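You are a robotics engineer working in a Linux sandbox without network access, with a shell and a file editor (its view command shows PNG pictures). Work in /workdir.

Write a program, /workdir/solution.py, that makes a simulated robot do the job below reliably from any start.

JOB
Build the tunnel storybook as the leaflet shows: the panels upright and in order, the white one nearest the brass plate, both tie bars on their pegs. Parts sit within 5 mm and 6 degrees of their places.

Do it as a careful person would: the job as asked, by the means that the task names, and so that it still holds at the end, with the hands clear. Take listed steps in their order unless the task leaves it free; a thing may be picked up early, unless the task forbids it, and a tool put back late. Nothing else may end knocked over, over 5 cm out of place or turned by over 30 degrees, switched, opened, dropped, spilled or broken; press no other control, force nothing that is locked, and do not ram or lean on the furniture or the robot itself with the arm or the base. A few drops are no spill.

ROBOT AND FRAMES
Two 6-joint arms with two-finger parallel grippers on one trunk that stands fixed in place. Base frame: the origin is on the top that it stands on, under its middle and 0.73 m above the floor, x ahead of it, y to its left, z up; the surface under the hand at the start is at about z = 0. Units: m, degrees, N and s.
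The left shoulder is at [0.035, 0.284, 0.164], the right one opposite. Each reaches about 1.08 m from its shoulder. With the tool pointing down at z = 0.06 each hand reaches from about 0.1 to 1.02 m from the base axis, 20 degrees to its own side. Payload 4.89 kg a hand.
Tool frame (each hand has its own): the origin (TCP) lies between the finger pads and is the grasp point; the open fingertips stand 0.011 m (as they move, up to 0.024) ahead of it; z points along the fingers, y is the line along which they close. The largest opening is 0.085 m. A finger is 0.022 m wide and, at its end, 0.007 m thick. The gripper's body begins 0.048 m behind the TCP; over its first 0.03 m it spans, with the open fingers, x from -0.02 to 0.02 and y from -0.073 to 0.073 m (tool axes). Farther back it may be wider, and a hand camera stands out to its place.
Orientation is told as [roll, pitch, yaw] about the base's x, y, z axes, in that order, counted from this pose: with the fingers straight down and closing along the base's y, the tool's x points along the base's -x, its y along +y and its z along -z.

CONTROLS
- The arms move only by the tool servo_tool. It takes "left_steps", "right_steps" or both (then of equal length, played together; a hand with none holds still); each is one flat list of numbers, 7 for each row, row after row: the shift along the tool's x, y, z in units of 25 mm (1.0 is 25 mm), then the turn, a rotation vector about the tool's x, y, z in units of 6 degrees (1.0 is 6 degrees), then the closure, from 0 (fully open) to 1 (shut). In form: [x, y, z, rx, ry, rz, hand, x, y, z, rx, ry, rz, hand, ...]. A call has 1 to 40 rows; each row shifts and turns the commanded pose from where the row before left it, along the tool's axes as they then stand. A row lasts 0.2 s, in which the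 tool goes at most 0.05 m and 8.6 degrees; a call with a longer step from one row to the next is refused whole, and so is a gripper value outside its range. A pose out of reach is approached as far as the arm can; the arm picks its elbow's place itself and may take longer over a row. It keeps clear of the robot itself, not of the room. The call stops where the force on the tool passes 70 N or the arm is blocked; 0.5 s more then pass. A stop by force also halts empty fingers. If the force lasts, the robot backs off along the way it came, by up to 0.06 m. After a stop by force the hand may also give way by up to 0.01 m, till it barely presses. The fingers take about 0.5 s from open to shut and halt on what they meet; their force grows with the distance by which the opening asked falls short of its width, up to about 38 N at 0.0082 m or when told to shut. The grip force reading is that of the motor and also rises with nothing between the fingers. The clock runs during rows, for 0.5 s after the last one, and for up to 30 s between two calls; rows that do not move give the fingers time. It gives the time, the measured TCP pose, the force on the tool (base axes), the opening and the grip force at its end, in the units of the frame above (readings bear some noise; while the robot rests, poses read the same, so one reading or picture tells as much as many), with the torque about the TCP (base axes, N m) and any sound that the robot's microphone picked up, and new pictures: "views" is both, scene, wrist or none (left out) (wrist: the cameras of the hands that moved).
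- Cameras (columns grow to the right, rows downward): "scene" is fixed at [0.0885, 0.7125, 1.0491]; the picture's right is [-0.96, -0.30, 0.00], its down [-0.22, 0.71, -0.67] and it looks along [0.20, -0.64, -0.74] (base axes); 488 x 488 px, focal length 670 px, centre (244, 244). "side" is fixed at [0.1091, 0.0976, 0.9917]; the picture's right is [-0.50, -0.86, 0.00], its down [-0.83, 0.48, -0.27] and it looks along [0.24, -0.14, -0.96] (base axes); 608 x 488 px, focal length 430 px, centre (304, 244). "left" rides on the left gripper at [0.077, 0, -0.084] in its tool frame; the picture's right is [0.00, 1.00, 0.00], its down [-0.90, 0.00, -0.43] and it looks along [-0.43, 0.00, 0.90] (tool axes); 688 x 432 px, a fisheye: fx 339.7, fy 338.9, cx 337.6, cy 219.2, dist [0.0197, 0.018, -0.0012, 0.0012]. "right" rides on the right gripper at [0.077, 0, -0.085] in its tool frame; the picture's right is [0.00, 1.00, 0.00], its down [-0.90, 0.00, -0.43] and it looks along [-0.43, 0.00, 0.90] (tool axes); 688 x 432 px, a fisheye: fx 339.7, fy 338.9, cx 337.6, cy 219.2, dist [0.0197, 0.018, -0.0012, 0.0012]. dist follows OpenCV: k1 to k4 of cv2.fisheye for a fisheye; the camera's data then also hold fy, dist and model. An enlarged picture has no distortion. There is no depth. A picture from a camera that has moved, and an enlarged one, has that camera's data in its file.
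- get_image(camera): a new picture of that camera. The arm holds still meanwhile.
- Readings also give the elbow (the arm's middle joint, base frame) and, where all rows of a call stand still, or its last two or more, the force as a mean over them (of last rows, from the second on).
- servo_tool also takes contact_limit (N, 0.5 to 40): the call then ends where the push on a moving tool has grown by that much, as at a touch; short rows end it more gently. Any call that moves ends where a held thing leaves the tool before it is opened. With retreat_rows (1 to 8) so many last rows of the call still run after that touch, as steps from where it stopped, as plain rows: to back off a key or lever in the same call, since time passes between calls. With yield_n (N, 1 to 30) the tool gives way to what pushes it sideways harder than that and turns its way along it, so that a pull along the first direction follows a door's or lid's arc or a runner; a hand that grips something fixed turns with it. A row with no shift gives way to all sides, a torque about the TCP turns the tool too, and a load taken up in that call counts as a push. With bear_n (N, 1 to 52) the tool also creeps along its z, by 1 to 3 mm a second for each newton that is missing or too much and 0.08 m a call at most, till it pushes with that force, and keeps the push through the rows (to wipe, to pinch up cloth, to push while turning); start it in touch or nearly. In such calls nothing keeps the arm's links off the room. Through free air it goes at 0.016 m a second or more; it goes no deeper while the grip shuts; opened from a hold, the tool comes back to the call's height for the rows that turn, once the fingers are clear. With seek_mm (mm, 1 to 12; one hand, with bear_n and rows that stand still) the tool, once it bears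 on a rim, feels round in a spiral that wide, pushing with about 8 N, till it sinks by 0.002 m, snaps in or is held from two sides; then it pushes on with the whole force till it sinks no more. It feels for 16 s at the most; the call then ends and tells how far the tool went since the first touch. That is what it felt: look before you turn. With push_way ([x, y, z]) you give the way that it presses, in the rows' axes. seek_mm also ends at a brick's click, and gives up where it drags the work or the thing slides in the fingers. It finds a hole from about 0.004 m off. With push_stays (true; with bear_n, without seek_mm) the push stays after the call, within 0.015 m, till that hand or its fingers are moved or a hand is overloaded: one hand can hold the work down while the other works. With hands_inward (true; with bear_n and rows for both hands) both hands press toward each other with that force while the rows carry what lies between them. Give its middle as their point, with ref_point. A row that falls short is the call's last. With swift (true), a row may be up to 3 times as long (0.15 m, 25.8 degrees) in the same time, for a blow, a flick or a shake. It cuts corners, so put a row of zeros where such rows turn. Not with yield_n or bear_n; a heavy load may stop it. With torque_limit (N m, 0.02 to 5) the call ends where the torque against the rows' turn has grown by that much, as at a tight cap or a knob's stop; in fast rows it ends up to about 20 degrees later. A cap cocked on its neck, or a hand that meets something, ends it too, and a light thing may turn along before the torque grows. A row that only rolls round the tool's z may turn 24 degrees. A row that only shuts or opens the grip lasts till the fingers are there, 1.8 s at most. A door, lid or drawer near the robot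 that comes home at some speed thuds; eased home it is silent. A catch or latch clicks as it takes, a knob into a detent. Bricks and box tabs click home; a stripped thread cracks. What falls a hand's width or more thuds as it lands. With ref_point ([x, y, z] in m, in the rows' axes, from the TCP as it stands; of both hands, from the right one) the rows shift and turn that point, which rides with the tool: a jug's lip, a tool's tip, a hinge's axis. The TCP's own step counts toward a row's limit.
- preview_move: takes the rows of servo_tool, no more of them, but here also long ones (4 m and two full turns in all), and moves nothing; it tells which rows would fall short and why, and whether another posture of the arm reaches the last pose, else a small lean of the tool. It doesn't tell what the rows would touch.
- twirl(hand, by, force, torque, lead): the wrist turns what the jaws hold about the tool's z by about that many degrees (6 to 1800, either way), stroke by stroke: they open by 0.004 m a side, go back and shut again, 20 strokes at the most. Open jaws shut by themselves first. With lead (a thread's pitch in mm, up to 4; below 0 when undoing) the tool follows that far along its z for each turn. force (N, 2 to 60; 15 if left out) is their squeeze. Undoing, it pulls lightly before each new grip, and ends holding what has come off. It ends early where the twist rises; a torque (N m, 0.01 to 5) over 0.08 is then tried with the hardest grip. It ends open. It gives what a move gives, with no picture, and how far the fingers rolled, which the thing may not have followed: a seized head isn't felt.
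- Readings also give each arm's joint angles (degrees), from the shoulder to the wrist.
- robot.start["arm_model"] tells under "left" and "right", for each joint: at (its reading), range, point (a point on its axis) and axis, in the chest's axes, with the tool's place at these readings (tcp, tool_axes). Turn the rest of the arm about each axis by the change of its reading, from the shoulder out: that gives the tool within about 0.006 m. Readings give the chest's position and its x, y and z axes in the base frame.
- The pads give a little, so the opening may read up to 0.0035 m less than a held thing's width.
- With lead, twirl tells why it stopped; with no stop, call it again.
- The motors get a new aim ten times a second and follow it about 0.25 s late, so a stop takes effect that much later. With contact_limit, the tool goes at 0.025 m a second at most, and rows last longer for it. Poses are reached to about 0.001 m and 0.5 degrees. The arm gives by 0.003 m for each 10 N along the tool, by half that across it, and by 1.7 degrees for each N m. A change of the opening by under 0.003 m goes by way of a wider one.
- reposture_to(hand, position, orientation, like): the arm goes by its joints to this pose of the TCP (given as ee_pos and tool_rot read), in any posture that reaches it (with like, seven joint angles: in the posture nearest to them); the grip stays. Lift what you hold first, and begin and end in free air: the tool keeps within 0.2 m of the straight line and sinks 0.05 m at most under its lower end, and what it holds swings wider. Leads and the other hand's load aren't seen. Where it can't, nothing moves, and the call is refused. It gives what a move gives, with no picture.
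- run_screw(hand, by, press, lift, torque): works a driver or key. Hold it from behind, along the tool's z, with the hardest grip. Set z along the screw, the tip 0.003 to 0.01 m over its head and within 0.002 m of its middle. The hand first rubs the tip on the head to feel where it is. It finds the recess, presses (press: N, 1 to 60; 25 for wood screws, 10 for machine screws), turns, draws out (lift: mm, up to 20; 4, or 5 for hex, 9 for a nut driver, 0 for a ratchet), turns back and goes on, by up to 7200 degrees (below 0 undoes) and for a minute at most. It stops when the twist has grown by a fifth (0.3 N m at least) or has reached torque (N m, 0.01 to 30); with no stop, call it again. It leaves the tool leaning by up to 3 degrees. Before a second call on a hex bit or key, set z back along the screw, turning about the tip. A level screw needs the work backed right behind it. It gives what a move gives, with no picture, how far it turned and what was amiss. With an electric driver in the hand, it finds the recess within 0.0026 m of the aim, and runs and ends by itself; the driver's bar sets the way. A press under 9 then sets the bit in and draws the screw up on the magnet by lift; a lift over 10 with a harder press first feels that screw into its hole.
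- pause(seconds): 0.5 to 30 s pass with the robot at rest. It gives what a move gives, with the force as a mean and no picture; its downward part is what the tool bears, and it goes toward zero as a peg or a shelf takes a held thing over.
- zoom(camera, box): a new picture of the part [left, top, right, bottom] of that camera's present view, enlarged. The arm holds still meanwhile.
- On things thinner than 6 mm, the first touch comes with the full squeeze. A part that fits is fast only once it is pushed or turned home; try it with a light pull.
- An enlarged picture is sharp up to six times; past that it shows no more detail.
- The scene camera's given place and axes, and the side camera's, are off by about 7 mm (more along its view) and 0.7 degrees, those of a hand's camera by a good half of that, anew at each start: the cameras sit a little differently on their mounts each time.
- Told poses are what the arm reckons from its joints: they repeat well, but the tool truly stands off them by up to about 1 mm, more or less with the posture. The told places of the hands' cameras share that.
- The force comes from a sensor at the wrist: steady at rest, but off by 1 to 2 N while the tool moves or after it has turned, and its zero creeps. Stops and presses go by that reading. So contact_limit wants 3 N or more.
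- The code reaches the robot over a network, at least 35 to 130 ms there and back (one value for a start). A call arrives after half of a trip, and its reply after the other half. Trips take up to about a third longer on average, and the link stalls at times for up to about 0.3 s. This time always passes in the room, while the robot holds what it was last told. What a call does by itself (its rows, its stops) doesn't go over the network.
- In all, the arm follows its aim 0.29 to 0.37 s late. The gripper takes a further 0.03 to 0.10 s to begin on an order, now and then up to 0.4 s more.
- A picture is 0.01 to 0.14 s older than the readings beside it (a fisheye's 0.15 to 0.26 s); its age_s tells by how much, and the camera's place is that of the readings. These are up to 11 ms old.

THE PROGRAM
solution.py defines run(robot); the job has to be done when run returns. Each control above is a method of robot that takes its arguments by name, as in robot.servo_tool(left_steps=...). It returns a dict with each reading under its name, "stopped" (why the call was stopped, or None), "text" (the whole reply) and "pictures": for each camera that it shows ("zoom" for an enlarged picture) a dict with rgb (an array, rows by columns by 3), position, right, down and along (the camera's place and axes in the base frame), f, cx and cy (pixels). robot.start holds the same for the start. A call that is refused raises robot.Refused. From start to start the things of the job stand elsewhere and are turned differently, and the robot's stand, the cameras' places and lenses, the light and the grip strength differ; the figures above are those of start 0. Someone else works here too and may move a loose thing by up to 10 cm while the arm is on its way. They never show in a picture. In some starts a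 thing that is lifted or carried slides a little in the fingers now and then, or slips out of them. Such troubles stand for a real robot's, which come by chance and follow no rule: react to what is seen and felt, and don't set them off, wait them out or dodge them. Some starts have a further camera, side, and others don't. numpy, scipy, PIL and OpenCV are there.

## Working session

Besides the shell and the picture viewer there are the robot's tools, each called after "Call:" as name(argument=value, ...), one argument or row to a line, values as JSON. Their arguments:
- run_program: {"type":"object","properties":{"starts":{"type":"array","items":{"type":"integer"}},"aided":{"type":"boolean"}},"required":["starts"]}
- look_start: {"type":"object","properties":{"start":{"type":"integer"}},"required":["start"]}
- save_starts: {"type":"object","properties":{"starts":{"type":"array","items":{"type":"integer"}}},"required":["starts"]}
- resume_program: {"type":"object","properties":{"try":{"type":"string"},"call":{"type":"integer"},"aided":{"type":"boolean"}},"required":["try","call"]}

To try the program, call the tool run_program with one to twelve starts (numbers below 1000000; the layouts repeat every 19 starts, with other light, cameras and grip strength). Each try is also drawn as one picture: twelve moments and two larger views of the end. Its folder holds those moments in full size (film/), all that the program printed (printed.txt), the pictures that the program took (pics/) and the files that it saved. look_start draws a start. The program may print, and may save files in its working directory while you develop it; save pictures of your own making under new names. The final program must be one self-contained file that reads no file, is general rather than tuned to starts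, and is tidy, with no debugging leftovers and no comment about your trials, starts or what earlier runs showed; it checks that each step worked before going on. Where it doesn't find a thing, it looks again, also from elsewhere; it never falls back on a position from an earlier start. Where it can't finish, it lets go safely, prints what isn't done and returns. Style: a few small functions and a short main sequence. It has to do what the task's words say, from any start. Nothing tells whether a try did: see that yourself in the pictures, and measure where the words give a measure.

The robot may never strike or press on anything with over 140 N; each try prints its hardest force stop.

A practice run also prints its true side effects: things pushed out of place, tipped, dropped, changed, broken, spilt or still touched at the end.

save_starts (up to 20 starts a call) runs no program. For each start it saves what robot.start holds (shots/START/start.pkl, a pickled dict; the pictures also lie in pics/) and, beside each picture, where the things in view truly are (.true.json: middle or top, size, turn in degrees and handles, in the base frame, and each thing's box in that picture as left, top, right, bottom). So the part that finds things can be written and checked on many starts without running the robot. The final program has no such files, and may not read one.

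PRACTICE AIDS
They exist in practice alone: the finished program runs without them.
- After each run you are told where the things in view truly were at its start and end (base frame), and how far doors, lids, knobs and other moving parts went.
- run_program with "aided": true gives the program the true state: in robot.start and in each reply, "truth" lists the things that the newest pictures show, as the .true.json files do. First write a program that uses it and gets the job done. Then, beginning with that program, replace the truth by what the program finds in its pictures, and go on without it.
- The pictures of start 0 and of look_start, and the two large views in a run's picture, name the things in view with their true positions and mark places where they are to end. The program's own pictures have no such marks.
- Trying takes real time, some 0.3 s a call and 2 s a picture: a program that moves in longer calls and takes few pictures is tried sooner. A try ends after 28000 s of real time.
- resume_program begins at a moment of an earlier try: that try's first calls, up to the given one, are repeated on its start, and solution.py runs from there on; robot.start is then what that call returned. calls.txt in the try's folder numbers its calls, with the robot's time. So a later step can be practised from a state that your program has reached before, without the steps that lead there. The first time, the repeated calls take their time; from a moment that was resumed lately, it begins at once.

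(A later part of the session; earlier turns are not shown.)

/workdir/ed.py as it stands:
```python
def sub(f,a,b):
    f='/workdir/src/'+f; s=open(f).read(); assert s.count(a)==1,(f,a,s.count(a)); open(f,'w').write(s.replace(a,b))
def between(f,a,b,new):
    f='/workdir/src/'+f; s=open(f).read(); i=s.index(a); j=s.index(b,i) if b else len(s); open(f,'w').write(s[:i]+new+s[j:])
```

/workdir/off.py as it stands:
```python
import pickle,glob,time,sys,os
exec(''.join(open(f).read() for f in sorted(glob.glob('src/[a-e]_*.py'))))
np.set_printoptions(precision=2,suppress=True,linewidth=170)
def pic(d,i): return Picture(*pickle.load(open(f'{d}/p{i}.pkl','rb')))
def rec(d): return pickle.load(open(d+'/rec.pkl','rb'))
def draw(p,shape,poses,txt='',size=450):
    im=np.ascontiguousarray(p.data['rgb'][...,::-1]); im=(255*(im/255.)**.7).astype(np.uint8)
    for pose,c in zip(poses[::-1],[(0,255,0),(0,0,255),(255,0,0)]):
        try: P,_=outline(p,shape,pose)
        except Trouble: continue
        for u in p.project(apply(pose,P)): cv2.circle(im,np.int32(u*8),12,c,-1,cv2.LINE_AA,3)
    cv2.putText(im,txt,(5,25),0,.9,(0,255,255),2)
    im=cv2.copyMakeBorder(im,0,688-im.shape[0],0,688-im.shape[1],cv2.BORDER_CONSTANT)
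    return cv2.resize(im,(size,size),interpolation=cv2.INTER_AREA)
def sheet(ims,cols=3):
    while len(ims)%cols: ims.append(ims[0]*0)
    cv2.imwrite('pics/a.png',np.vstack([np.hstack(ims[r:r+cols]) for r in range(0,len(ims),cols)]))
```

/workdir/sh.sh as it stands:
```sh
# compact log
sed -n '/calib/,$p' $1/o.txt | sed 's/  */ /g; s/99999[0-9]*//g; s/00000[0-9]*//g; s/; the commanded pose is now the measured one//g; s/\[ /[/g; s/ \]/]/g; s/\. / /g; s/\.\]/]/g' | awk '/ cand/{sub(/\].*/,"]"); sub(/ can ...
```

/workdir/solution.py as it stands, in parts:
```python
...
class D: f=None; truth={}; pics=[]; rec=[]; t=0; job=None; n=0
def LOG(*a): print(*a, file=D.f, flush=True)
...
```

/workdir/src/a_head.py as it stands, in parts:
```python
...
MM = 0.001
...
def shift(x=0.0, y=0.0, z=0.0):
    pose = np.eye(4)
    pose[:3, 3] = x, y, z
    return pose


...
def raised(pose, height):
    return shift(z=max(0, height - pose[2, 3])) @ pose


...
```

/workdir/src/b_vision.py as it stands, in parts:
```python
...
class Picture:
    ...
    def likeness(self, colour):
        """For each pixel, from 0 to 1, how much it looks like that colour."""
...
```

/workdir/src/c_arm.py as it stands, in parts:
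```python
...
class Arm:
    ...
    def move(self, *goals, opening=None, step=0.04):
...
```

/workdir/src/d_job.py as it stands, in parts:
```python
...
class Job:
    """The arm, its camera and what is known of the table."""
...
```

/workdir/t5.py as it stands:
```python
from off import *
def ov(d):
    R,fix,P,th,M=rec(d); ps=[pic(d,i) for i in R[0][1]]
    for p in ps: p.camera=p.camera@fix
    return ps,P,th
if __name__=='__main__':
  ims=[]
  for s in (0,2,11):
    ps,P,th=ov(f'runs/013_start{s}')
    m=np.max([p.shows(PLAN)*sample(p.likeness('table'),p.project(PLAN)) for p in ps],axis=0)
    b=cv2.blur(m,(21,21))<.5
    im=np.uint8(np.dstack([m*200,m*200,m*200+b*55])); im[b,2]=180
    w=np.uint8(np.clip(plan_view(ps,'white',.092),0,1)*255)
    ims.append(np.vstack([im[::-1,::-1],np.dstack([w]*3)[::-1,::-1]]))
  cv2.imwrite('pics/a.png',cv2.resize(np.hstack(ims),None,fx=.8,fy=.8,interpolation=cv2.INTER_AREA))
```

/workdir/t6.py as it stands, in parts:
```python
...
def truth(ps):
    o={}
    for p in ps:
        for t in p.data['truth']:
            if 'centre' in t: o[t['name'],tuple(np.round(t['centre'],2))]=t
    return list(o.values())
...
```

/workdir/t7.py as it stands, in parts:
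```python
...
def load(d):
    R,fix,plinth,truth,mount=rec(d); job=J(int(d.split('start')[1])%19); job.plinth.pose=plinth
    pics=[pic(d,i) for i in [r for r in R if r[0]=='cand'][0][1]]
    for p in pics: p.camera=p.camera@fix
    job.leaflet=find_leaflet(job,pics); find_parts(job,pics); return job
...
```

```bash
cd /workdir; cat src/e_build.py src/f_main.py; echo ------; cat src/y_test.py; echo -----; cat y_keep.txt; cat mk.sh
```

```text
# ---------------------------------------------------------------- choosing a grip

def grips(arm, kind, pose):
    """The tool's poses in a part's frame by which it may be held, each with its awkwardness, plainest first."""
    options, heading = [], arm.numbers(arm.pose)[5]
    for x, lean, yaw in itertools.product(span(51, 17), span(24, 8), (0, 180)):
        if abs(x) < kind.length / 2 - 22:
            tips = nudge([x, kind.grip[0], kind.grip[1] + 0.19 * abs(lean), 0, lean, 0])
            grip = tips @ nudge([0, 0, 24, 0, 0, yaw]) @ DOWN
            options.append((abs(x) / 17 + abs(lean) / 10 + abs(arm.numbers(pose @ grip)[5] - heading) / 400, grip))
    return sorted(options, key=lambda option: option[0])


def filled(shape):
    """Points that fill the shape's pieces, at most 8 mm apart."""
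    return np.vstack([block(*(np.linspace(low, high, int((high - low) / 8) + 2)
                              for low, high in zip(piece.min(axis=0) / MM, piece.max(axis=0) / MM)))
                      for piece in shape])


def meets(points, things, margin):
    """Whether any point lies in or under one of these (shape, pose) pairs."""
    for shape, pose in things:
        local, corners = apply(inv(pose), points), np.vstack(shape)
        if np.any(np.all(local < corners.max(axis=0) + margin, axis=1)
                  & np.all(local[:, :2] > corners.min(axis=0)[:2] - margin, axis=1)):
            return True
    return False


def upright(part):
    """The part's pose when stood straight; drawn out at a lean, it would wedge in its slot and lift the rack."""
    pivot = shift(z=-SIDE.height * MM if part.kind is SIDE else 0)  # of a thin panel only the top is seen well
    return level(part.pose @ pivot) @ inv(pivot)


def carried(kind, pose):
    return raised(pose, CLEAR_HEIGHT + max(kind.height, 40) * MM)


def drawn_clear(job, kind, pose):
    """A pose just above this one from which the part can rise without catching on an arm's base."""
    pose = shift(z=8 * MM) @ pose
    for arm in (job.arm, job.other_arm):
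        away = min(apply(pose, block(span(kind.length / 2, 4), [0], [0]))[:, :2] - arm.root[:2], key=norm)
        if kind is BAR and norm(away) < 0.125:
            pose = shift(*away * (0.125 / norm(away) - 1)) @ pose
    return pose


def choose_grip(job, part, goal):
    """The plainest grip that leaves room round the hand and lets the arm reach all the way."""
    kind, hand = part.kind, filled(fingers(part.kind.opening) + WRIST)
    way = [carried(kind, part.pose), part.pose, carried(kind, drawn_clear(job, kind, part.pose)),
           carried(kind, goal), goal]
    options = itertools.product(grips(job.arm, kind, part.pose), (10, 5, 2, -1))
    for (_, grip), room in sorted(options, key=lambda option: option[0][0] - option[1] / 4):
        if (not meets(apply(part.pose @ grip, hand), job.around(part), room * MM)
                and job.arm.reaches(*(pose @ grip for pose in way))):
            return grip
    raise Trouble(f'the hand cannot get at the {part.name}')


# ---------------------------------------------------------------- looking at one part

def recognise(picture, part, shape, pose):
    """The part's pose in a picture that shows it standing near this pose, or None."""
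    roll, least = (0, 1.2) if part.kind is BAR else (3, 1.1)
    pose, score = rough_fit(picture, shape, pose, part.colour, [18, 14, 0, roll, 0, 6], [3, 1, 1, 3, 1, 1])
    pose, share = fine_fit(picture, shape, pose, [3, 3, 0.1, roll / 3, 0, 2])
    top = picture.project(apply(pose, block(span(48, 4), [0], [0])))
    colours = LEAFLET_ORDER if part.kind is PANEL else [part.colour]
    colour = max(colours, key=lambda name: sample(picture.likeness(name), top).mean())
    return pose if colour == part.colour and score + share > least else None


def inspect(job, part, pose):
    """The part's pose from one or two close looks at where it should be, or None."""
    aim = level(pose) @ shift(y=0.035 if part.kind is PANEL else 0)  # a panel is seen a little from its front
    views = (raised(aim @ turn(*turn_of(grip)) @ shift(-0.02, 0, -0.135), CLEAR_HEIGHT + 0.02)
             for _, grip in grips(job.arm, part.kind, aim))
    shapes = [BAR.shape, BAR_ON_EDGE] if pose[2, 3] < BAR.width * MM else [part.kind.shape]
    for view in itertools.islice(filter(job.arm.reaches, views), 2):
        job.arm.move(view, opening=85)
        picture = job.eye.close_up(apply(pose, np.vstack(part.kind.shape)), job.around(part))
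        for shape in shapes:
            seen = recognise(picture, part, shape, level(pose))
            if seen is not None:
                return seen
    return None


def guesses(job, part):
    """Where the part was last seen or left, then where new overviews suggest that it is."""
    if part.pose is not None:
        yield part.pose
    for yaw in (0, 90):
        find_parts(job, overview(job, yaw))
        yield from part.guesses


def locate(job, part):
    for guess in guesses(job, part):
        pose = inspect(job, part, guess)
        if pose is not None:
            return pose
    raise Trouble(f'the {part.name} was not found')


def held_pose(job, part, expected):
    """The held part's pose in the tool's frame, for it may have slid between the pads."""
    kind = part.kind
    if kind is PANEL:  # seen edge-on it cannot be measured, but its grooves guide it
        return expected
    job.arm.move(job.arm.pose @ expected @ shift(x=np.copysign(0.03, expected[0, 0])) @ inv(expected))
    picture = job.eye.close_up(apply(job.arm.pose @ expected, np.vstack(kind.shape)))
    start = job.eye.tool_in(picture) @ expected
    pose, score = rough_fit(picture, kind.shape, start, part.colour,
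                            [6, 1.5, -kind.grip[1], 0, 0, 0], [1.5, 0.75, 2, 1, 1, 1])
    pose, share = fine_fit(picture, kind.shape, pose, [2, 0.5, 2, 0.2, 0.2, 0.3])
    if score < 0.4 or share < 0.5:
        raise Trouble('it does not sit squarely in the fingers')
    return expected @ nudge(difference(start, pose) * [1, 0, 1, 0, 0, 0])


# ---------------------------------------------------------------- moving one part

def tip_over(arm):
    """With one fingertip, pushes the bar between the open fingers from its narrow side onto its broad one."""
    for aside, up in ((8, 8), (14, 5)):
        arm.touch(shift(z=up * MM) @ arm.pose @ shift(y=aside * MM), 6)


def pick(job, part, grip):
    arm, kind, tool = job.arm, part.kind, part.pose @ grip
    arm.move(raised(tool, arm.pose[2, 3] - 0.02), raised(tool, CLEAR_HEIGHT), opening=kind.opening)
    arm.touch(tool, 6)
    if arm.measured()[2, 3] > tool[2, 3] + 3 * MM:
        raise Trouble('the fingers met something on their way')
    arm.open_to(0)
    width = arm.opening()
    if abs(width - kind.width) > 1.2:
        arm.open_to(max(kind.opening, width + 5))
        if kind is BAR and abs(width - BAR.height) < 1.2:
            tip_over(arm)
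        raise Trouble(f'the fingers closed to {width:.0f} mm instead of {kind.width:.0f}')
    clear = drawn_clear(job, kind, part.pose)
    arm.move(clear @ grip, carried(kind, clear) @ grip, step=0.025)


def lower(arm, kind, seat):
    """Lowers the held part until it bears; returns whether the tool has come down to the seat."""
    if not arm.touch(shift(z=seat[2, 3] - 10 * MM - arm.pose[2, 3]) @ arm.pose, 7):
        raise Trouble('nothing bears it at its place')
    if not arm.holds():
        raise Trouble('it slipped out of the fingers')
    return arm.measured()[2, 3] < seat[2, 3] + kind.slack * MM


def put(job, part, grip, goal):
    arm, kind, above = job.arm, part.kind, carried(part.kind, goal)
    for _ in range(1 if kind is PANEL else 3):
        arm.move(above @ grip)
        part.pose, held = goal, held_pose(job, part, inv(grip))
        seat = goal @ inv(held)
        arm.move(above @ inv(held), shift(z=(kind.entry + 22) * MM) @ seat)
        if lower(arm, kind, seat) or (kind is not PANEL and arm.feel_round() and lower(arm, kind, seat)):
            return arm.open_to(kind.release)
        arm.move(raised(arm.pose, (above @ grip)[2, 3]), step=0.02)
    raise Trouble('it does not go in')


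def put_back(job, part, grip, origin):
    """Sets the held part down where it came from, to be gripped afresh."""
    arm, above = job.arm, carried(part.kind, drawn_clear(job, part.kind, origin)) @ grip
    arm.move(raised(arm.pose, above[2, 3]), above, step=0.025)
    arm.touch(shift(z=-above[2, 3]) @ above, 6)
    if part.kind is not BAR:
        arm.feel_round()
    arm.open_to(part.kind.release)
    part.pose = shift(*(above @ inv(grip) - origin)[:2, 3]) @ origin


def sits(pose, goal):
    miss = min((difference(goal, pose @ turn(z=yaw)) for yaw in (0, 180)), key=norm)
    return norm(miss[:3]) < 4 and norm(miss[3:]) < 3


def bring(job, part, goal):
    """Looks at the part and moves it, over again until it is seen to sit at the goal."""
    for attempt in itertools.count():
        part.pose = locate(job, part)
        if sits(part.pose, goal):
            return
        if attempt == 5:
            raise Trouble(f'five tries did not bring the {part.name} to its place')
        origin = part.pose = upright(part)
        grip = choose_grip(job, part, goal)
        try:
            pick(job, part, grip)
            put(job, part, grip, goal)
        except Trouble as trouble:
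            print(f'{part.name}: {trouble}')
            if job.arm.holds():
                put_back(job, part, grip, origin)
        job.arm.move(raised(job.arm.pose, CLEAR_HEIGHT + 0.025), step=0.02)


def set_bars_aside(job):
    """Moves a bar to a free spot if the finished book would stand in the hand's way."""
    book = [(part.kind.shape, job.goal(part)) for part in job.parts]
    for bar in job.parts:
        if bar.kind is BAR and bar.pose is not None:
            if meets(apply(bar.pose @ DOWN, filled(fingers(BAR.opening))), book, 12 * MM):
                bring(job, bar, free_spot(job, bar))


# ---------------------------------------------------------------- the job

def let_go(arm):
    """Sets down whatever the hand still holds and lifts the hand clear."""
    if arm.holds():
        arm.touch(shift(z=-arm.pose[2, 3]) @ arm.pose, 5)
        arm.open_to(arm.opening() + 6)
    arm.move(raised(arm.pose, 0.32))


def run(robot):
    job = Job(robot)
    try:
        try:
            make_room(job)
            survey(job)
            set_bars_aside(job)
            for part in job.parts:
                bring(job, part, job.goal(part))
                part.built = True
        finally:
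            let_go(job.arm)
    except (Trouble, robot.Refused) as trouble:
        print('Stopped:', trouble)
    missing = [part.name for part in job.parts if not part.built]
    print('Not in place: ' + ', '.join(missing) if missing else 'The storybook is built.')
------
def run(robot):
    job=Job(robot); arm=job.arm; make_room(job); survey(job)
    bar=min(job.parts[-2:],key=lambda b:b.pose[0,3]); spot=shift(.18,-.11,.01)@turn(z=90); bring(job,bar,spot)
    max(job.parts[-2:],key=lambda b:b.pose[0,3]).built=True
    def tr():
        t=min(D.truth['dark tie bar'],key=lambda t:norm(t['centre']-spot[:3,3])); return t['centre'],t['yaw'],t['tilt']
    try:
      for rep in range(4):
        for k in range(3):
            bar.pose=locate(job,bar); grip=choose_grip(job,bar,bar.pose)
            try: pick(job,bar,grip)
            except Trouble: arm.move(raised(arm.pose,.19)); continue
            P=shift(.17,-.11,.035)@turn(y=52+4*k)@turn(z=90*np.sign(bar.pose[1,0]))
            if not arm.reaches(raised(P,.2)@grip,P@grip): raise Trouble('reach')
            arm.move(raised(P,.2)@grip); arm.touch(P@grip,5); arm.open_to(30); arm.move(arm.pose@shift(z=-.02),raised(arm.pose,.25)); arm.move(raised(bar.pose@grip,.25))
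            LOG("stood",tr()); bar.pose=shift(*tr()[0][:2],.01)@turn(z=tr()[1])
            if 60<tr()[2]<120: break
        spot=shift(x=.03*(-1)**rep)@spot
        bring(job,bar,spot); LOG('done',tr())
    except Trouble as e: LOG(e); let_go(arm)
-----
_run0=run
def run(robot):
    _run0(robot)
    if not all(p.built for p in D.job.parts): LOG('TROUBLE',pic_id(D.job.eye.wide()))
    verdict(D.job)
cd /workdir; if [ "$1" = final ]; then cat src/[a-x]_*.py > solution.py; else cat src/[a-z]_*.py > solution.py; fi; python -c "import solution"
```

```bash
cd /workdir; cat src/z_debug.py; echo ----; cat y_resume2.txt; echo ---; sed -n 64,78p runs/034_start56/calls.txt | cut -c1-200; sh sh.sh runs/034_start56 | head -40; cat t6.py
```

```text
# ---- development only
import pickle, time, traceback
np.set_printoptions(precision=1, suppress=True, linewidth=200)
class D: f=None; truth={}; pics=[]; rec=[]; t=0; job=None; n=0
def LOG(*a): print(*a, file=D.f, flush=True)
def note(r):
    D.t=r.get('t',D.t); by={}
    for t in r.get('truth') or []:
        if 'centre' in t and any(w in t['name'] for w in('painted','pleated','tie bar','plinth','slotted','storybook')): by.setdefault(t['name'],[]).append(t)
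    for n,ts in by.items():
        old=D.truth.get(n,[]); k=2 if any(w in n for w in('pleated','tie bar','slotted')) else 1
        if len(ts)<k:
            old=[o for o in old if norm(np.subtract(o['centre'],ts[0]['centre']))>0.004]
            old.sort(key=lambda o:-norm(np.subtract(o['centre'],ts[0]['centre']))); ts=ts+old[:1]
        if len(D.truth.get(n,[]))==k and D.job and D.job.arm.closure<1:
            for t in ts:
                if min(norm(np.subtract(o['centre'],t['centre'])) for o in D.truth[n])>0.008: LOG('  MOVED',D.n,n,[o['centre'] for o in D.truth[n]],'->',t['centre'],t['yaw'],t.get('tilt'))
        if 'slotted' in n and D.job and len(D.truth.get(n,[]))==2:
            for t in ts:
                dd=min((np.subtract(t['centre'],o['centre']) for o in D.truth[n]),key=norm)
                if norm(dd)>0.004: LOG('  RACK',D.n,dd[:2]/MM)
        D.truth[n]=ts
class Spy:
    def __init__(s,r): s.r=r; s.start=r.start; s.Refused=r.Refused; note(r.start)
    def __getattr__(s,n):
        def call(**k):
            r=getattr(s.r,n)(**k); D.n+=1; note(r)
            for p in (r.get('pictures') or {}).values(): p['call']=D.n; p['truth']=r.get('truth')
            if r.get('stopped') and 'changed by as much' not in r['stopped'] and 'it sank' not in r['stopped']: LOG('   STOP',D.n,r['stopped'])
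            for l in r['text'].split('\n'):
                if any(w in l for w in('sound','heard','thud','click')): LOG('   SOUND',D.n,l[:200])
            return r
        return call
def true_of(part,pose):
    key={id(SIDE):'pleated',id(BAR):'tie bar',id(PLINTH):'plinth'}.get(id(part.kind),part.colour+' painted')
    ts=[t for n,v in D.truth.items() if key in n for t in v]
    if not ts or pose is None: return None
    c=apply(pose,np.array({id(SIDE):[0,4.55,-50],id(BAR):[0,0,-5],id(PLINTH):[0,0,-13]}.get(id(part.kind),[0,0,-46]))*MM)
    t=min(ts,key=lambda t:norm(c-t['centre'])); yaw=np.degrees(np.arctan2(pose[1,0],pose[0,0]))
    return np.r_[(c-t['centre'])@pose[:3,:3]/MM,(yaw-t['yaw']+45)%90-45,t['tilt']]
def wrap(name,after):
    f=globals()[name]
    def g(*a,**k):
        try: r=f(*a,**k)
        except Trouble as e: LOG('  !',D.n,name,e); raise
        after(r,*a); return r
    globals()[name]=g
def pic_id(p):
    if not hasattr(p,'i'):
        p.i=p.data['call']; pickle.dump((p.data,p.camera,D.job.eye.table_hue,p.things),open('p%d.pkl'%p.i,'wb'))
    return p.i
def _rough(r,p,shape,pose,col,*trials): D.rec.append(('rough',pic_id(p),shape,pose,col,trials,r)); LOG('     rough',pic_id(p),col,'%.2f'%r[1],difference(pose,r[0]))
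def _fine(r,p,shape,pose,lee): D.rec.append(('fine',pic_id(p),shape,pose,lee,r)); LOG('     fine ',pic_id(p),'%.2f'%r[1],difference(pose,r[0]))
def _cand(r,job,part,pics): D.rec.append(('cand',[pic_id(p) for p in pics])); LOG('  cand',part.name,*[true_of(part,p) for p in r])
wrap('rough_fit',_rough); wrap('fine_fit',_fine); wrap('candidates',_cand)
wrap('calibrate',lambda r,job,g:LOG(' calib',difference(np.eye(4),job.eye.fix),true_of(job.plinth,job.plinth.pose),'hue %.2f %.2f'%tuple(job.eye.table_hue)))
wrap('choose_grip',lambda r,job,part,goal:LOG('  grip',np.r_[apply(r,[0,0,.024])[0]/MM,np.degrees(np.arcsin(r[0,2])),np.sign(r[0,0])]))
wrap('inspect',lambda r,job,part,*a:LOG('  seen',D.n,true_of(part,r)))
wrap('held_pose',lambda r,job,part,e:LOG('  held',D.n,difference(e,r)[[0,2,4]],'err',true_of(part,job.arm.measured()@r)))
_touch=Arm.touch
def touch(s,g,f):
    r=_touch(s,g,f); (r or s.closure==1) and LOG('  touch',int(r),'%.1f'%((s.measured()-g)[2,3]/MM)); return r
Arm.touch=touch
_play=Arm.play
def play(s,p,**k):
    r=_play(s,p,**k)
    if s.closure==1 and D.part:
        e=true_of(D.part,s.measured()@inv(D.grip))
        if e is not None and norm(e-D.e)>3.2: LOG('  SLID',D.n,-e,'w',s.opening(),'z %.3f'%s.pose[2,3]); D.e=e
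    if 'seek_mm' in k: LOG('  SEEK',s.reply['text'].split('first touch')[-1][:30])
    return r
Arm.play=play; D.part=None
_pick=pick
def pick(job,part,grip): D.part,D.grip,D.e=part,grip,np.zeros(5); return _pick(job,part,grip)
_bring=bring
def bring(job,part,goal): LOG('#',D.n,part.name); return _bring(job,part,goal)
wrap('pick',lambda *a:0); wrap('put',lambda *a:0)
def verdict(job):
    if not D.truth: return
    P=D.truth['dark wooden plinth'][0]; P=shift(*P['centre'][:2],.032); bad=[]; worst=0
    for part in job.parts:
        e=true_of(part,P@part.place); worst=max(worst,norm(e[:3]))
        if norm(e[:3])>3.5 or max(abs(e[3:]))>3: bad.append((part.name,e))
    LOG('VERDICT','BAD' if bad else 'OK','%.1f'%worst,bad)
#MORE
_Job=Job
def Job(robot): D.job=_Job(robot); return D.job
_run=run
def run(robot):
    D.f=open('o.txt','w'); t0=time.time()
    try: _run(Spy(robot))
    except Exception: LOG(traceback.format_exc()); raise
    finally:
        LOG('END calls',D.n,'t',D.t,'real %d'%(time.time()-t0),'cpu %d'%time.process_time())
        if D.job: pickle.dump((D.rec,D.job.eye.fix,D.job.plinth.pose,D.truth,D.job.eye.mount),open('rec.pkl','wb'))
----
def resumed(robot):
    robot.start['arm_model']={'left':{'point':[[0.06,0.42,0]]},'right':{'point':[[0.06,-0.42,0]]}}
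    robot.start['pictures']=robot.get_image(camera='left')['pictures']
    return Job(robot)
def run(robot):
    job=resumed(robot); arm=job.arm; arm.closure=1-22/85
    def tr(tag):
        t=D.truth['yellow painted panel'][0]; r=min(D.truth['slotted rack'],key=lambda r:r['centre'][1])
        LOG(tag,'F',arm.reply.get('left_mean force'),'P',t['centre'],t['tilt'],'R',r['centre'],r['tilt'])
    grip=nudge([0,0,2,0,0,180])@DOWN
    top=level(arm.pose@inv(grip)); LOG(top)
    for roll,dy in ((0,0),(0,2),(0,4),(0,2),(0,0),(-1,0),(-1,2),(-1,4),(-1.5,4),(-2,4),(0,0)):
        P=top@nudge([0,dy,0,roll,0,0])
        arm.move(P@grip); tr(('open',roll,dy)); arm.open_to(0); low=arm.pose
        arm.move(shift(z=11*MM)@low); tr('   up'); arm.move(low); arm.open_to(22)
    arm.move(top@grip); arm.open_to(0); arm.move(shift(z=.05)@arm.pose); tr('out')
---
64 128.2 s servo_tool
65 130.5 s servo_tool
66 133.0 s servo_tool
67 133.2 s preview_move
68 134.7 s servo_tool
69 134.8 s zoom
70 135.4 s preview_move
71 136.9 s servo_tool
72 143.3 s servo_tool
73 144.8 s servo_tool
74 146.2 s servo_tool
75 147.3 s servo_tool
76 148.6 s servo_tool
77 151.3 s servo_tool
78 151.4 s preview_move
 calib [1 -2.9 -2.2 0.6 0.6 0.1] [0.5 0.6 0.4 -0.1 0] hue 0.12 -0.31 | left side [1 5.5 0 -2 3]; right side [1.5 7.8 0 0 3]; orange panel [2 -0.1 0 1 0]; red panel [6.1 -0 0 0 0]; blue panel [-1.1 -0.9 0 1 0]; pink panel [2 0.3 0 0 0]; teal panel [-0.1 -1 0 1 0]; yellow panel [1 0.2 0 0 0]; green panel [-4.1 -1.8 0 1 0]; white panel [3.1 -0.5 0 0 0]; back tie bar [0 0 0 -1 0]; front tie bar [0 -0 0 -1 0];
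# 34 back tie bar | r0.70 f0.98 seen 37 [1 0.2 0.1 -0.4 0] | grip [-0 -0 1] | r0.70 f0.95 held 45 [-1.3 0.6 0] err [-0.3 -0.2 0.4 -0.3 0] | touch 1 10.5 | r0.68 f0.99 seen 52 [1 -1 0.1 0.1 0] | r0.70 f0.98 seen 55 [1.1 -1 0.2 0.1 0] | grip [-0 -0 1] | SLID 62 [-0.3 -0.3 0.4 -0 -52] w 13.8 z 0.209 | touch 0 -0.2 | MOVED 64 dark tie bar [[0.166, -0.111, 0.032], [0.516, -0.12, 0.005]] -> [0.17, -0.111, 0.008] 90.0 69 |stood ([0.173, -0.111, 0.007], 90.0, 90) |
# 66 back tie bar | r0.43 f0.43 r0.84 f0.98 seen 69 [1.2 -0.3 -1.9 -0.2 90] | grip [-0 -0 1] | SLID 73 [-0.9 0.2 2.3 0.2 -90] w 10.0 z 0.025 | MOVED 76 dark tie bar [[0.173, -0.111, 0.007], [0.516, -0.12, 0.005]] -> [0.183, -0.111, 0.009] 90.0 119 | ! 76 pick the fingers closed to 10 mm instead of 14 | r0.41 f0.44 r0.85 f0.99 seen 80 [1 -0.5 -1.9 -0.3 90] | grip [-0 -0 1] | SLID 84 [-0.5 0.2 1.7 0.6 -90] w 10.0 z 0.025 | MOVED 87 dark tie bar [[0.178, -0.111, 0.007], [0.516, -0.12, 0.005]] -> [0.19, -0.111, 0.008] 89.0 100 | ! 87 pick the fingers closed to 10 mm instead of 14 | r0.42 f0.44 r0.86 f0.98 seen 91 [0.6 -0.8 -1.9 0.3 90] | grip [-0 -0 1] | SLID 95 [-1.2 -0 2.3 -0.2 -89] w 10.0 z 0.025 | MOVED 98 dark tie bar [[0.189, -0.111, 0.007], [0.516, -0.12, 0.005]] -> [0.199, -0.111, 0.008] 89.0 113 | ! 98 pick the fingers closed to 10 mm instead of 14 | r0.43 f0.42 r0.84 f0.99 seen 102 [0.5 -1 -1.9 0.2 90] | grip [-0 -0 1] | SLID 106 [0 -0.1 2.2 -0.3 -90] w 10.0 z 0.025 | MOVED 109 dark tie bar [[0.195, -0.111, 0.007], [0.516, -0.12, 0.005]] -> [0.207, -0.111, 0.008] 89.0 101 | ! 109 pick the fingers closed to 10 mm instead of 14 | r0.41 f0.44 r0.80 f0.98 seen 113 [0.5 -0.3 -1.8 0.1 90] | grip [-0 -0 1] | SLID 117 [-0.1 -0 2.2 -0.2 -90] w 10.0 z 0.025 | MOVED 120 dark tie bar [[0.206, -0.111, 0.007], [0.516, -0.12,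 0.005]] -> [0.217, -0.111, 0.008] 89.0 102 | ! 120 pick the fingers closed to 10 mm instead of 14 | r0.43 f0.41 r0.83 f0.98 seen 124 [0.9 -0.5 -1.8 0.1 90] |five tries did not bring the back tie bar to its place |
END calls 125 t 226.8 real 322 cpu 43 |
from t5 import *
import off
class J: pass
def truth(ps):
    o={}
    for p in ps:
        for t in p.data['truth']:
            if 'centre' in t: o[t['name'],tuple(np.round(t['centre'],2))]=t
    return list(o.values())
fp=off.find_patches; S=[]
def f2(plan,al,l,w):
    r=fp(plan,al,l,w); S.clear()
    for p in r:
        c=tuple(np.int32(np.round((p[:2,3]-PLAN[0,0,:2])/CELL))); y=turn_of(p)[2]; S.append((patch_mean(plan,l,w,y)-patch_mean(plan,l+24,w+24,y))[c]/(1-l*w/(l+24)/(w+24)))
    return r
off.find_patches=f2
for d in sum([sorted(glob.glob('runs/'+a)) for a in sys.argv[1:]],[]):
    ps,P,_=ov(d); th=truth(ps); j=J(); j.plinth=Part('p',PLINTH,'brown'); j.plinth.pose=P; j.parts=leaflet_parts(); j.leaflet=find_leaflet(j,ps)
    t=[t for t in th if 'storybook' in t['name']][0]; o=[str(difference(shift(*t['centre'][:2])@turn(z=t['yaw']+180),j.leaflet@turn(x=-27))[[0,1,5]].round())+'%.2f/%.2f'%(S+[0])[:2].__iter__().__reduce__()[1][0].__class__(S+[0])[:2].__class__.__call__ if 0 else str(difference(shift(*t['centre'][:2])@turn(z=t['yaw']+180),j.leaflet@turn(x=-27))[[0,1,5]].round())]
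    for part in j.parts:
        c=candidates(j,part,ps); part.pose=c[0] if c else None
        key='pleated' if part.kind is SIDE else 'tie' if part.kind is BAR else part.colour+' painted'; C=np.array([t['centre'][:2] for t in th if key in t['name']])
        ok=[norm(C-p[:2,3],axis=1).min()<.016 for p in c]
        o.append('%s:%s%d/%d'%(part.colour[:3],'' if ok and ok[0] else 'BAD',100*max([s for s,k in zip(S,ok) if k]+[0]),100*max([s for s,k in zip(S,ok) if not k]+[0])))
    print(d[-7:],' '.join(o))
```

```bash
cd /workdir; sh sh.sh runs/024_start27 | head -30
```

```text
 calib [1.4 -0.8 10.5 0.1 0.1 0.2] [-0.7 -1.2 0.7 0 0] hue 0.18 -0.30 | left side [0.8 6.6 0 -2 3]; right side [-0.9 5.6 0 0 3]; orange panel [-268 265 0 -6 0]; red panel [-0.1 1 0 1 0]; blue panel [0.2 2 0 0 0]; pink panel [2.9 1.2 0 1 0]; teal panel [-5 0.5 0 0 0]; yellow panel [3 0.2 0 1 0]; green panel [-7 0.7 0 0 0]; white panel [-0.1 2 0 1 0]; back tie bar [-1 1 0 0 0]; front tie bar [-1.2 0.8 0 0 0];
# 34 back tie bar | r0.65 f0.90 seen 37 [-0.9 0.6 0.1 0.3 0] | grip [-0 -0 1] | r0.75 f0.96 held 45 [0.7 -0.5 0] err [0.1 0.8 0.4 0 0] | touch 1 10.3 | r0.71 f1.00 seen 52 [-0.8 0.4 0.2 0 0] |
# 52 left side | r0.64 f0.80 seen 55 [-0.8 0.4 -0.2 -0.3 3] | grip [-0 -0 1] | SLID 59 [1.1 -0.8 0.3 0.6 -3] w 14.0 z 0.117 | SLID 61 [0.2 -0.1 -0.7 0.1 -0] w 14.0 z 0.277 | r0.75 f0.84 held 63 [0.6 0.4 0] err [0.2 -0 0.2 -0.1 0] | touch 1 9.5 | r0.62 f0.75 seen 70 [1.5 0.6 0.7 -0 0] |
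# 70 right side | r0.63 f0.78 seen 73 [-1.2 0.1 -0.2 0.2 3] | grip [-0 -0 1] | r0.65 f0.79 held 81 [0.1 -0.1 0] err [-0.3 -0.1 0.1 0.2 0] | touch 1 9.3 | r0.54 f0.84 seen 88 [-0.5 -1.2 0.7 -0 1] |
# 88 orange panel | r0.04 f0.04 r0.03 f0.04 seen 96 None | orange panel [-271 265 0 -6 0]; red panel [-0.1 1 0 1 0]; blue panel [-1.8 2.2 0 0 0]; pink panel [2.9 1.2 0 1 0]; teal panel [-0.8 2.1 0 0 0]; yellow panel [3 0.2 0 1 0]; green panel [-0.9 1.1 0 0 0]; white panel [-0.1 2 0 1 0]; back tie bar [-1.2 0.8 0 0 0]; front tie bar [-2.4 1.4 0 0 0]; r0.04 f0.06 r0.04 f0.05 seen 120 None | r0.59 f0.90 seen 123 [-0.8 -0.1 0 0.3 0] | grip [-0 -0 1] | SLID 128 [0.3 -0.4 -5.6 -0.5 -1] w 2.0 z 0.259 | held 129 [0 0 0] err [-0.8 0.2 6 0.2 1] | touch 1 15.3 | r0.74 f0.97 seen 136 [-1.1 0.8 0.7 -0.3 0] |
# 136 red panel | r0.65 f0.92 seen 139 [-1 -0.3 0 -0.4 0] | grip [-0 -0 1] | held 145 [0 0 0] err [-0.2 0.7 0.7 -0.1 0] | touch 1 9.9 | r0.66 f0.97 seen 152 [-1.1 0.7 0.7 0.2 0] |
# 152 blue panel | r0.83 f0.90 seen 155 [-0.9 -0.1 0 0.4 0] | grip [-0 -0 1] | held 161 [0 0 0] err [-0.6 0.8 0.2 0.2 0] | touch 1 9.2 | r0.65 f0.96 seen 168 [0.4 0.3 0.7 0 0] |
# 168 pink panel | r0.71 f0.92 seen 171 [-0.2 -0.3 0 0.4 0] | grip [-0 -0 1] | held 177 [0 0 0] err [-1.1 0.4 -0.2 -0.1 0] | touch 1 9.0 | r0.69 f0.94 seen 184 [-0 0.4 0.7 -0 0] |
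# 184 teal panel | r0.86 f0.90 seen 187 [-1.3 -0.3 0 0.3 0] | grip [-0 -0 1] | held 193 [0 0 0] err [-0.4 0.2 0.4 0.1 0] | touch 1 10.1 | r0.76 f0.98 seen 200 [0.2 0.1 0.7 0.3 0] |
# 200 yellow panel | r0.74 f0.91 seen 203 [-0.4 -0.3 0 0.3 0] | grip [-0 -0 1] | held 209 [0 0 0] err [-0.1 0.9 0.5 -0.1 0] | touch 1 10.0 | r0.74 f0.98 seen 216 [0.4 0.6 0.7 -0.1 0] |
# 216 green panel | r0.81 f0.92 seen 219 [-0.6 -0.2 0 0.3 0] | grip [-0 -0 1] | held 225 [0 0 0] err [-1.1 0.6 0.1 0 0] | touch 1 9.0 | r0.75 f0.96 seen 232 [0.5 0.1 0.7 -0.2 0] |
# 232 white panel | r0.53 f0.83 seen 235 [-0.4 -0.7 -0 0 0] | grip [-0 -0 1] | held 241 [0 0 0] err [0.1 0.6 0.8 -0.1 0] | touch 1 9.7 | r0.79 f0.97 seen 248 [-0.5 0.4 0.7 -0 0] |
# 248 back tie bar | r0.68 f1.00 seen 251 [-0.7 -0.2 0.2 0.1 0] | grip [-0 -0 1] | r0.74 f0.93 held 259 [0.6 0.9 0] err [-0.1 -0 0.7 -0.2 0] | touch 1 10.3 | r0.67 f0.97 seen 266 [-1.3 0.7 0.7 -0.2 0] |
# 266 front tie bar | r0.71 f1.00 seen 269 [-0.7 0.3 0.1 0 0] | grip [-0 -0 1] | r0.69 f0.97 held 277 [1.4 1.1 0] err [-0.5 0.6 1.1 -0.2 1] | touch 1 10.0 | r0.70 f0.94 seen 284 [-1.2 0.4 0.7 -0.2 0] |VERDICT OK 2.2 [] |
END calls 285 t 515.8 real 841 cpu 92 |
```

```bash
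cd /workdir; cp src/y_test.py y_edge.txt; cat > src/y_test.py <<'E'
def resumed(robot):
    robot.start['arm_model']={'left':{'point':[[0.06,0.42,0]]},'right':{'point':[[0.06,-0.42,0]]}}
    robot.start['pictures']=robot.get_image(camera='left')['pictures']
    return Job(robot)
def run(robot):
    job=resumed(robot); arm=job.arm; arm.closure=1-28/85; base=arm.pose.copy()
    def tr(tag):
        arm.move(raised(arm.pose,.09)); robot.get_image(camera='left')
        t=min(D.truth['dark tie bar'],key=lambda t:norm(t['centre']-base[:3,3])); LOG(tag,t['centre'],t['yaw'],t['tilt']); 
        base[:2,3]=t['centre'][:2]; return 60<t['tilt']<120
    tr('start'); s=1
    for up,far,rise,step in ((11,30,0,.04),(9,30,0,.04),(11,25,0,.005),(9,25,0,.005),(7,25,0,.005),(7,30,0,.04),(8,30,4,.04)):
        s=-s
        arm.move(raised(base,.06)); arm.move(shift(z=up*MM)@base)
        arm.move(shift(z=rise*MM)@arm.pose@shift(y=s*far*MM),step=step)
        if not tr((up,far,rise,step)): break
E
sh mk.sh
```

```text
(no output)
```

Call:
resume_program(
  try="034_start56",
  call=74,
  aided=true,
)

```text
start 56: the program ran to its end; ended at 188 s after 38 calls; force stops 0; side effects: none; picture: runs/035_start56/film.png
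truly, at the start (base frame, m): black pleated side middle [0.401, 0.079, 0.069], turned -178.0 degrees; black pleated side middle [0.473, -0.36, 0.069], turned 171.0 degrees; white painted panel middle [0.379, -0.345, 0.051], turned -99.0 degrees; green painted panel middle [0.216, 0.074, 0.051], turned -88.0 degrees; yellow painted panel middle [0.29, -0.331, 0.051], turned -99.0 degrees; teal painted panel middle [0.351, 0.078, 0.051], turned -88.0 degrees; pink painted panel middle [0.424, -0.352, 0.051], turned -99.0 degrees; blue painted panel middle [0.261, 0.075, 0.051], turned -88.0 degrees; red painted panel middle [0.335, -0.338, 0.051], turned -99.0 degrees; orange painted panel middle [0.306, 0.076, 0.051], turned -88.0 degrees; dark tie bar middle [0.114, -0.102, 0.005], turned 61.0 degrees; dark tie bar middle [0.516, -0.12, 0.005], turned -89.0 degrees; storybook leaflet middle [0.657, -0.034, 0.133], turned -86.0 degrees; slotted rack middle [0.387, -0.346, 0.01], turned -99.0 degrees; orange page flap middle [0.455, 0.37, 0.012], turned to -0.0 degrees (shut 180.0, open 0.0); brown front cover middle [0.54, 0.392, 0.014], turned -90.0 degrees
truly, at the end (base frame, m): black pleated side middle [0.401, 0.079, 0.069], turned -178.0 degrees; black pleated side middle [0.473, -0.36, 0.069], turned 171.0 degrees; white painted panel middle [0.379, -0.345, 0.051], turned -99.0 degrees; green painted panel middle [0.216, 0.074, 0.051], turned -88.0 degrees; yellow painted panel middle [0.29, -0.331, 0.051], turned -99.0 degrees; teal painted panel middle [0.351, 0.078, 0.051], turned -88.0 degrees; pink painted panel middle [0.424, -0.352, 0.051], turned -99.0 degrees; blue painted panel middle [0.261, 0.075, 0.051], turned -88.0 degrees; red painted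 panel middle [0.335, -0.338, 0.051], turned -99.0 degrees; orange painted panel middle [0.306, 0.076, 0.051], turned -88.0 degrees; dark tie bar middle [0.16, -0.111, 0.005], turned 90.0 degrees; dark tie bar middle [0.516, -0.12, 0.005], turned -89.0 degrees; dark wooden plinth middle [0.39, -0.112, 0.019], turned -90.0 degrees; slotted rack middle [0.314, 0.076, 0.01], turned -88.0 degrees; slotted rack middle [0.387, -0.346, 0.01], turned -99.0 degrees
truly, parts that move: orange page flap turns from 180 (shut) to 0 (open) degrees: -0 at the start, -0 to -0 on the way, -0 at the end
```

```bash
cd /workdir; grep -v MOVED runs/035_start56/o.txt
```

```text
start [0.173, -0.111, 0.007] 90.0 90
(11, 30, 0, 0.04) [0.152, -0.111, 0.007] 90.0 90
(9, 30, 0, 0.04) [0.173, -0.111, 0.007] 90.0 90
(11, 25, 0, 0.005) [0.156, -0.111, 0.007] 90.0 90
(9, 25, 0, 0.005) [0.172, -0.111, 0.007] 90.0 90
(7, 25, 0, 0.005) [0.156, -0.111, 0.007] 90.0 90
(7, 30, 0, 0.04) [0.177, -0.111, 0.007] 90.0 90
(8, 30, 4, 0.04) [0.16, -0.111, 0.005] 90.0 0
END calls 38 t 188.3 real 50 cpu 0
```

```bash
cd /workdir; cp src/y_test.py y_resume3.txt; cp y_edge.txt src/y_test.py; python - <<'E'
from ed import *
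sub('e_build.py',"((8, 8), (14, 5))","((8, 8), (28, 8))")
E
sh mk.sh
```

```text
(no output)
```

Call:
run_program(
  starts=[56,49],
  aided=true,
)

```text
start 56: the program ran to its end; ended at 701 s after 354 calls; force stops 0; side effects: none; picture: runs/036_start56/film.png
truly, at the start (base frame, m): black pleated side middle [0.401, 0.079, 0.069], turned -178.0 degrees; black pleated side middle [0.473, -0.36, 0.069], turned 171.0 degrees; white painted panel middle [0.379, -0.345, 0.051], turned -99.0 degrees; green painted panel middle [0.216, 0.074, 0.051], turned -88.0 degrees; yellow painted panel middle [0.29, -0.331, 0.051], turned -99.0 degrees; teal painted panel middle [0.351, 0.078, 0.051], turned -88.0 degrees; pink painted panel middle [0.424, -0.352, 0.051], turned -99.0 degrees; blue painted panel middle [0.261, 0.075, 0.051], turned -88.0 degrees; red painted panel middle [0.335, -0.338, 0.051], turned -99.0 degrees; orange painted panel middle [0.306, 0.076, 0.051], turned -88.0 degrees; dark tie bar middle [0.114, -0.102, 0.005], turned 61.0 degrees; dark tie bar middle [0.516, -0.12, 0.005], turned -89.0 degrees; storybook leaflet middle [0.657, -0.034, 0.133], turned -86.0 degrees; slotted rack middle [0.387, -0.346, 0.01], turned -99.0 degrees; orange page flap middle [0.455, 0.37, 0.012], turned to -0.0 degrees (shut 180.0, open 0.0); brown front cover middle [0.54, 0.392, 0.014], turned -90.0 degrees
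truly, at the end (base frame, m): 
truly, parts that move: orange page flap turns from 180 (shut) to 0 (open) degrees: -0 at the start, -0 to -0 on the way, -0 at the end
back tie bar: the fingers closed to 10 mm instead of 14
back tie bar: the fingers closed to 0 mm instead of 14
back tie bar: the fingers closed to 10 mm instead of 14
back tie bar: the fingers closed to 10 mm instead of 14
back tie bar: the fingers closed to 10 mm instead of 14
back tie bar: the fingers closed to 10 mm instead of 14

start 49: the program ran to its end; ended at 711 s after 349 calls; force stops 0; side effects: none; picture: runs/036_start49/film.png
truly, at the start (base frame, m): black pleated side middle [0.509, 0.082, 0.069], turned 171.0 degrees; black pleated side middle [0.484, -0.33, 0.069], turned -169.0 degrees; white painted panel middle [0.391, -0.347, 0.051], turned -79.0 degrees; green painted panel middle [0.326, 0.11, 0.051], turned -99.0 degrees; yellow painted panel middle [0.303, -0.364, 0.051], turned -79.0 degrees; teal painted panel middle [0.46, 0.089, 0.051], turned -99.0 degrees; pink painted panel middle [0.435, -0.339, 0.051], turned -79.0 degrees; blue painted panel middle [0.371, 0.103, 0.051], turned -99.0 degrees; red painted panel middle [0.347, -0.356, 0.051], turned -79.0 degrees; orange painted panel middle [0.415, 0.096, 0.051], turned -99.0 degrees; dark tie bar middle [0.197, -0.175, 0.005], turned 168.0 degrees; dark tie bar middle [0.513, -0.157, 0.005], turned -93.0 degrees; storybook leaflet middle [0.662, -0.157, 0.133], turned -91.0 degrees; dark wooden plinth middle [0.39, -0.112, 0.019], turned -90.0 degrees; slotted rack middle [0.423, 0.095, 0.01], turned -99.0 degrees; slotted rack middle [0.399, -0.346, 0.01], turned -79.0 degrees
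truly, at the end (base frame, m): black pleated side middle [0.509, 0.082, 0.069], turned 171.0 degrees; black pleated side middle [0.484, -0.33, 0.069], turned -169.0 degrees; white painted panel middle [0.391, -0.347, 0.051], turned -79.0 degrees; green painted panel middle [0.326, 0.11, 0.051], turned -99.0 degrees; yellow painted panel middle [0.303, -0.364, 0.051], turned -79.0 degrees; teal painted panel middle [0.46, 0.089, 0.051], turned -99.0 degrees; pink painted panel middle [0.435, -0.339, 0.051], turned -79.0 degrees; blue painted panel middle [0.371, 0.103, 0.051], turned -99.0 degrees; red painted panel middle [0.347, -0.356, 0.051], turned -79.0 degrees; orange painted panel middle [0.415, 0.096, 0.051], turned -99.0 degrees; dark tie bar middle [0.18, -0.109, 0.005], turned 90.0 degrees; dark tie bar middle [0.513, -0.157, 0.005], turned -93.0 degrees; dark wooden plinth middle [0.39, -0.112, 0.019], turned -90.0 degrees; slotted rack middle [0.423, 0.095, 0.01], turned -99.0 degrees; slotted rack middle [0.399, -0.346, 0.01], turned -79.0 degrees
truly, parts that move: orange page flap turns from 180 (shut) to 0 (open) degrees: -0 at the start, -0 to -0 on the way, -0 at the end
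back tie bar: the fingers closed to 10 mm instead of 14
back tie bar: the fingers closed to 10 mm instead of 14
back tie bar: the fingers closed to 10 mm instead of 14
back tie bar: the fingers closed to 10 mm instead of 14
```

```bash
cd /workdir; for s in 56 49; do grep -E "MOVED|stood|done|!|touch|STOP|five" runs/036_start$s/o.txt | sed 's/dark tie bar.*->//' | tr '\n' '|' | sed 's/  */ /g'; echo; echo; done
```

```text
 touch 1 10.6| touch 0 0.4| MOVED 64 [0.17, -0.111, 0.008] 90.0 84|stood ([0.17, -0.111, 0.007], 90.0, 90)| MOVED 76 [0.192, -0.112, 0.005] 90.0 180| ! 76 pick the fingers closed to 10 mm instead of 14| MOVED 105 [0.253, -0.153, 0.005] 88.0 180| ! 107 pick the fingers closed to 0 mm instead of 14| touch 1 10.7|done ([0.21, -0.11, 0.005], 90.0, 180)| touch 0 0.3| MOVED 160 [0.173, -0.111, 0.008] 89.0 109|stood ([0.175, -0.111, 0.007], 89.0, 90)| MOVED 172 [0.191, -0.111, 0.007] 89.0 90| ! 172 pick the fingers closed to 10 mm instead of 14| MOVED 183 [0.214, -0.111, 0.005] 90.0 0| ! 183 pick the fingers closed to 10 mm instead of 14| touch 1 10.4|done ([0.18, -0.11, 0.005], 90.0, 0)| touch 0 0.5| MOVED 236 [0.17, -0.111, 0.008] 89.0 77|stood ([0.172, -0.111, 0.007], 89.0, 90)| MOVED 248 [0.193, -0.112, 0.005] 89.0 180| ! 248 pick the fingers closed to 10 mm instead of 14| touch 1 10.4|done ([0.21, -0.11, 0.005], 90.0, 180)| touch 0 0.6| MOVED 301 [0.123, -0.11, 0.007] 91.0 90|stood ([0.123, -0.11, 0.007], 91.0, 90)| MOVED 313 [0.146, -0.11, 0.005] 91.0 180| ! 313 pick the fingers closed to 10 mm instead of 14| touch 1 10.5|done ([0.18, -0.111, 0.005], 90.0, 180)|

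 touch 1 10.5| MOVED 58 [0.219, -0.153, 0.005] 91.0 0| ! 60 pick the fingers closed to 0 mm instead of 14| touch 0 0.9| MOVED 95 [0.168, -0.109, 0.005] 88.0 0|stood ([0.168, -0.109, 0.005], 88.0, 0)| touch 0 -0.8| MOVED 109 [0.159, -0.109, 0.005] 94.0 0|stood ([0.159, -0.109, 0.005], 94.0, 0)| touch 1 10.6|done ([0.21, -0.11, 0.005], 90.0, 0)| touch 0 -0.0| MOVED 141 [0.17, -0.108, 0.008] 91.0 68|stood ([0.173, -0.108, 0.007], 91.0, 90)| MOVED 153 [0.187, -0.108, 0.007] 91.0 90| ! 153 pick the fingers closed to 10 mm instead of 14| MOVED 164 [0.208, -0.108, 0.005] 91.0 180| ! 164 pick the fingers closed to 10 mm instead of 14| touch 1 10.2|done ([0.18, -0.111, 0.005], 90.0, 180)| touch 0 0.7| MOVED 217 [0.172, -0.108, 0.009] 89.0 120|stood ([0.177, -0.108, 0.007], 89.0, 90)| MOVED 229 [0.196, -0.109, 0.005] 89.0 0| ! 229 pick the fingers closed to 10 mm instead of 14| touch 1 10.4|done ([0.21, -0.11, 0.005], 90.0, 0)| touch 0 -1.1| MOVED 282 [0.146, -0.109, 0.005] 90.0 0|stood ([0.146, -0.109, 0.005], 90.0, 0)| touch 0 0.1| MOVED 296 [0.126, -0.109, 0.007] 90.0 90|stood ([0.126, -0.109, 0.007], 90.0, 90)| MOVED 308 [0.145, -0.108, 0.005] 91.0 0| ! 308 pick the fingers closed to 10 mm instead of 14| touch 1 10.3|done ([0.18, -0.109, 0.005], 90.0, 0)|
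```

```bash
cd /workdir; cp y_keep.txt src/y_test.py; sh mk.sh final; cp solution.py old/final_v2.py; cat t5.py | head -30; cat off.py | head; ls shots | head -30 | tr '\n' ' '; ls shots/3 shots/3/pics; ls runs/024_start27 | head -8; ls runs/024_start27/pics | head
```

```text
from off import *
def ov(d):
    R,fix,P,th,M=rec(d); ps=[pic(d,i) for i in R[0][1]]
    for p in ps: p.camera=p.camera@fix
    return ps,P,th
if __name__=='__main__':
  ims=[]
  for s in (0,2,11):
    ps,P,th=ov(f'runs/013_start{s}')
    m=np.max([p.shows(PLAN)*sample(p.likeness('table'),p.project(PLAN)) for p in ps],axis=0)
    b=cv2.blur(m,(21,21))<.5
    im=np.uint8(np.dstack([m*200,m*200,m*200+b*55])); im[b,2]=180
    w=np.uint8(np.clip(plan_view(ps,'white',.092),0,1)*255)
    ims.append(np.vstack([im[::-1,::-1],np.dstack([w]*3)[::-1,::-1]]))
  cv2.imwrite('pics/a.png',cv2.resize(np.hstack(ims),None,fx=.8,fy=.8,interpolation=cv2.INTER_AREA))
import pickle,glob,time,sys,os
exec(''.join(open(f).read() for f in sorted(glob.glob('src/[a-e]_*.py'))))
np.set_printoptions(precision=2,suppress=True,linewidth=170)
def pic(d,i): return Picture(*pickle.load(open(f'{d}/p{i}.pkl','rb')))
def rec(d): return pickle.load(open(d+'/rec.pkl','rb'))
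def draw(p,shape,poses,txt='',size=450):
    im=np.ascontiguousarray(p.data['rgb'][...,::-1]); im=(255*(im/255.)**.7).astype(np.uint8)
    for pose,c in zip(poses[::-1],[(0,255,0),(0,0,255),(255,0,0)]):
        try: P,_=outline(p,shape,pose)
        except Trouble: continue
0 1 10 11 12 13 14 15 16 17 18 2 3 4 5 6 7 8 9 shots/3:
pics
start.pkl

shots/3/pics:
000_left.json
000_left.png
000_left.true.json
000_right.json
000_right.png
000_right.true.json
000_scene.json
000_scene.png
000_scene.true.json
000_side.json
000_side.png
000_side.true.json
calls.txt
film
film.png
o.txt
p100.pkl
p103.pkl
p106.pkl
p109.pkl
000_left.json
000_left.png
000_right.json
000_right.png
000_scene.json
000_scene.png
000_side.json
000_side.png
007_left.json
007_left.png
```

```bash
cd /workdir; python - <<'E'
import json,cv2,numpy as np
ims=[]
for s in range(19):
    im=cv2.imread(f'shots/{s}/pics/000_scene.png'); t=json.load(open(f'shots/{s}/pics/000_scene.true.json'))
    t=t if isinstance(t,list) else t.get('things',t)
    b=[x for x in t if 'leaflet' in x['name']][0]; box=[v for k,v in b.items() if 'box' in k][0]
    l,tp,r,bt=map(int,box); ims.append(cv2.resize(im[max(tp,0):bt,max(l,0):r],(200,300),interpolation=cv2.INTER_CUBIC))
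ims+= [ims[0]*0]*2
cv2.imwrite('pics/leaf_all.png',np.vstack([np.hstack(ims[i*7:i*7+7]) for i in range(3)]))
from t5 import *
ps,P,th=ov('runs/024_start27')
rows=[np.hstack([p.data['rgb'][...,::-1],np.dstack([np.uint8(p.likeness('orange')*255)]*3)]) for p in ps]
cv2.imwrite('pics/a.png',cv2.resize(np.vstack(rows),None,fx=.65,fy=.65,interpolation=cv2.INTER_AREA))
E
```

```text
(no output)
```

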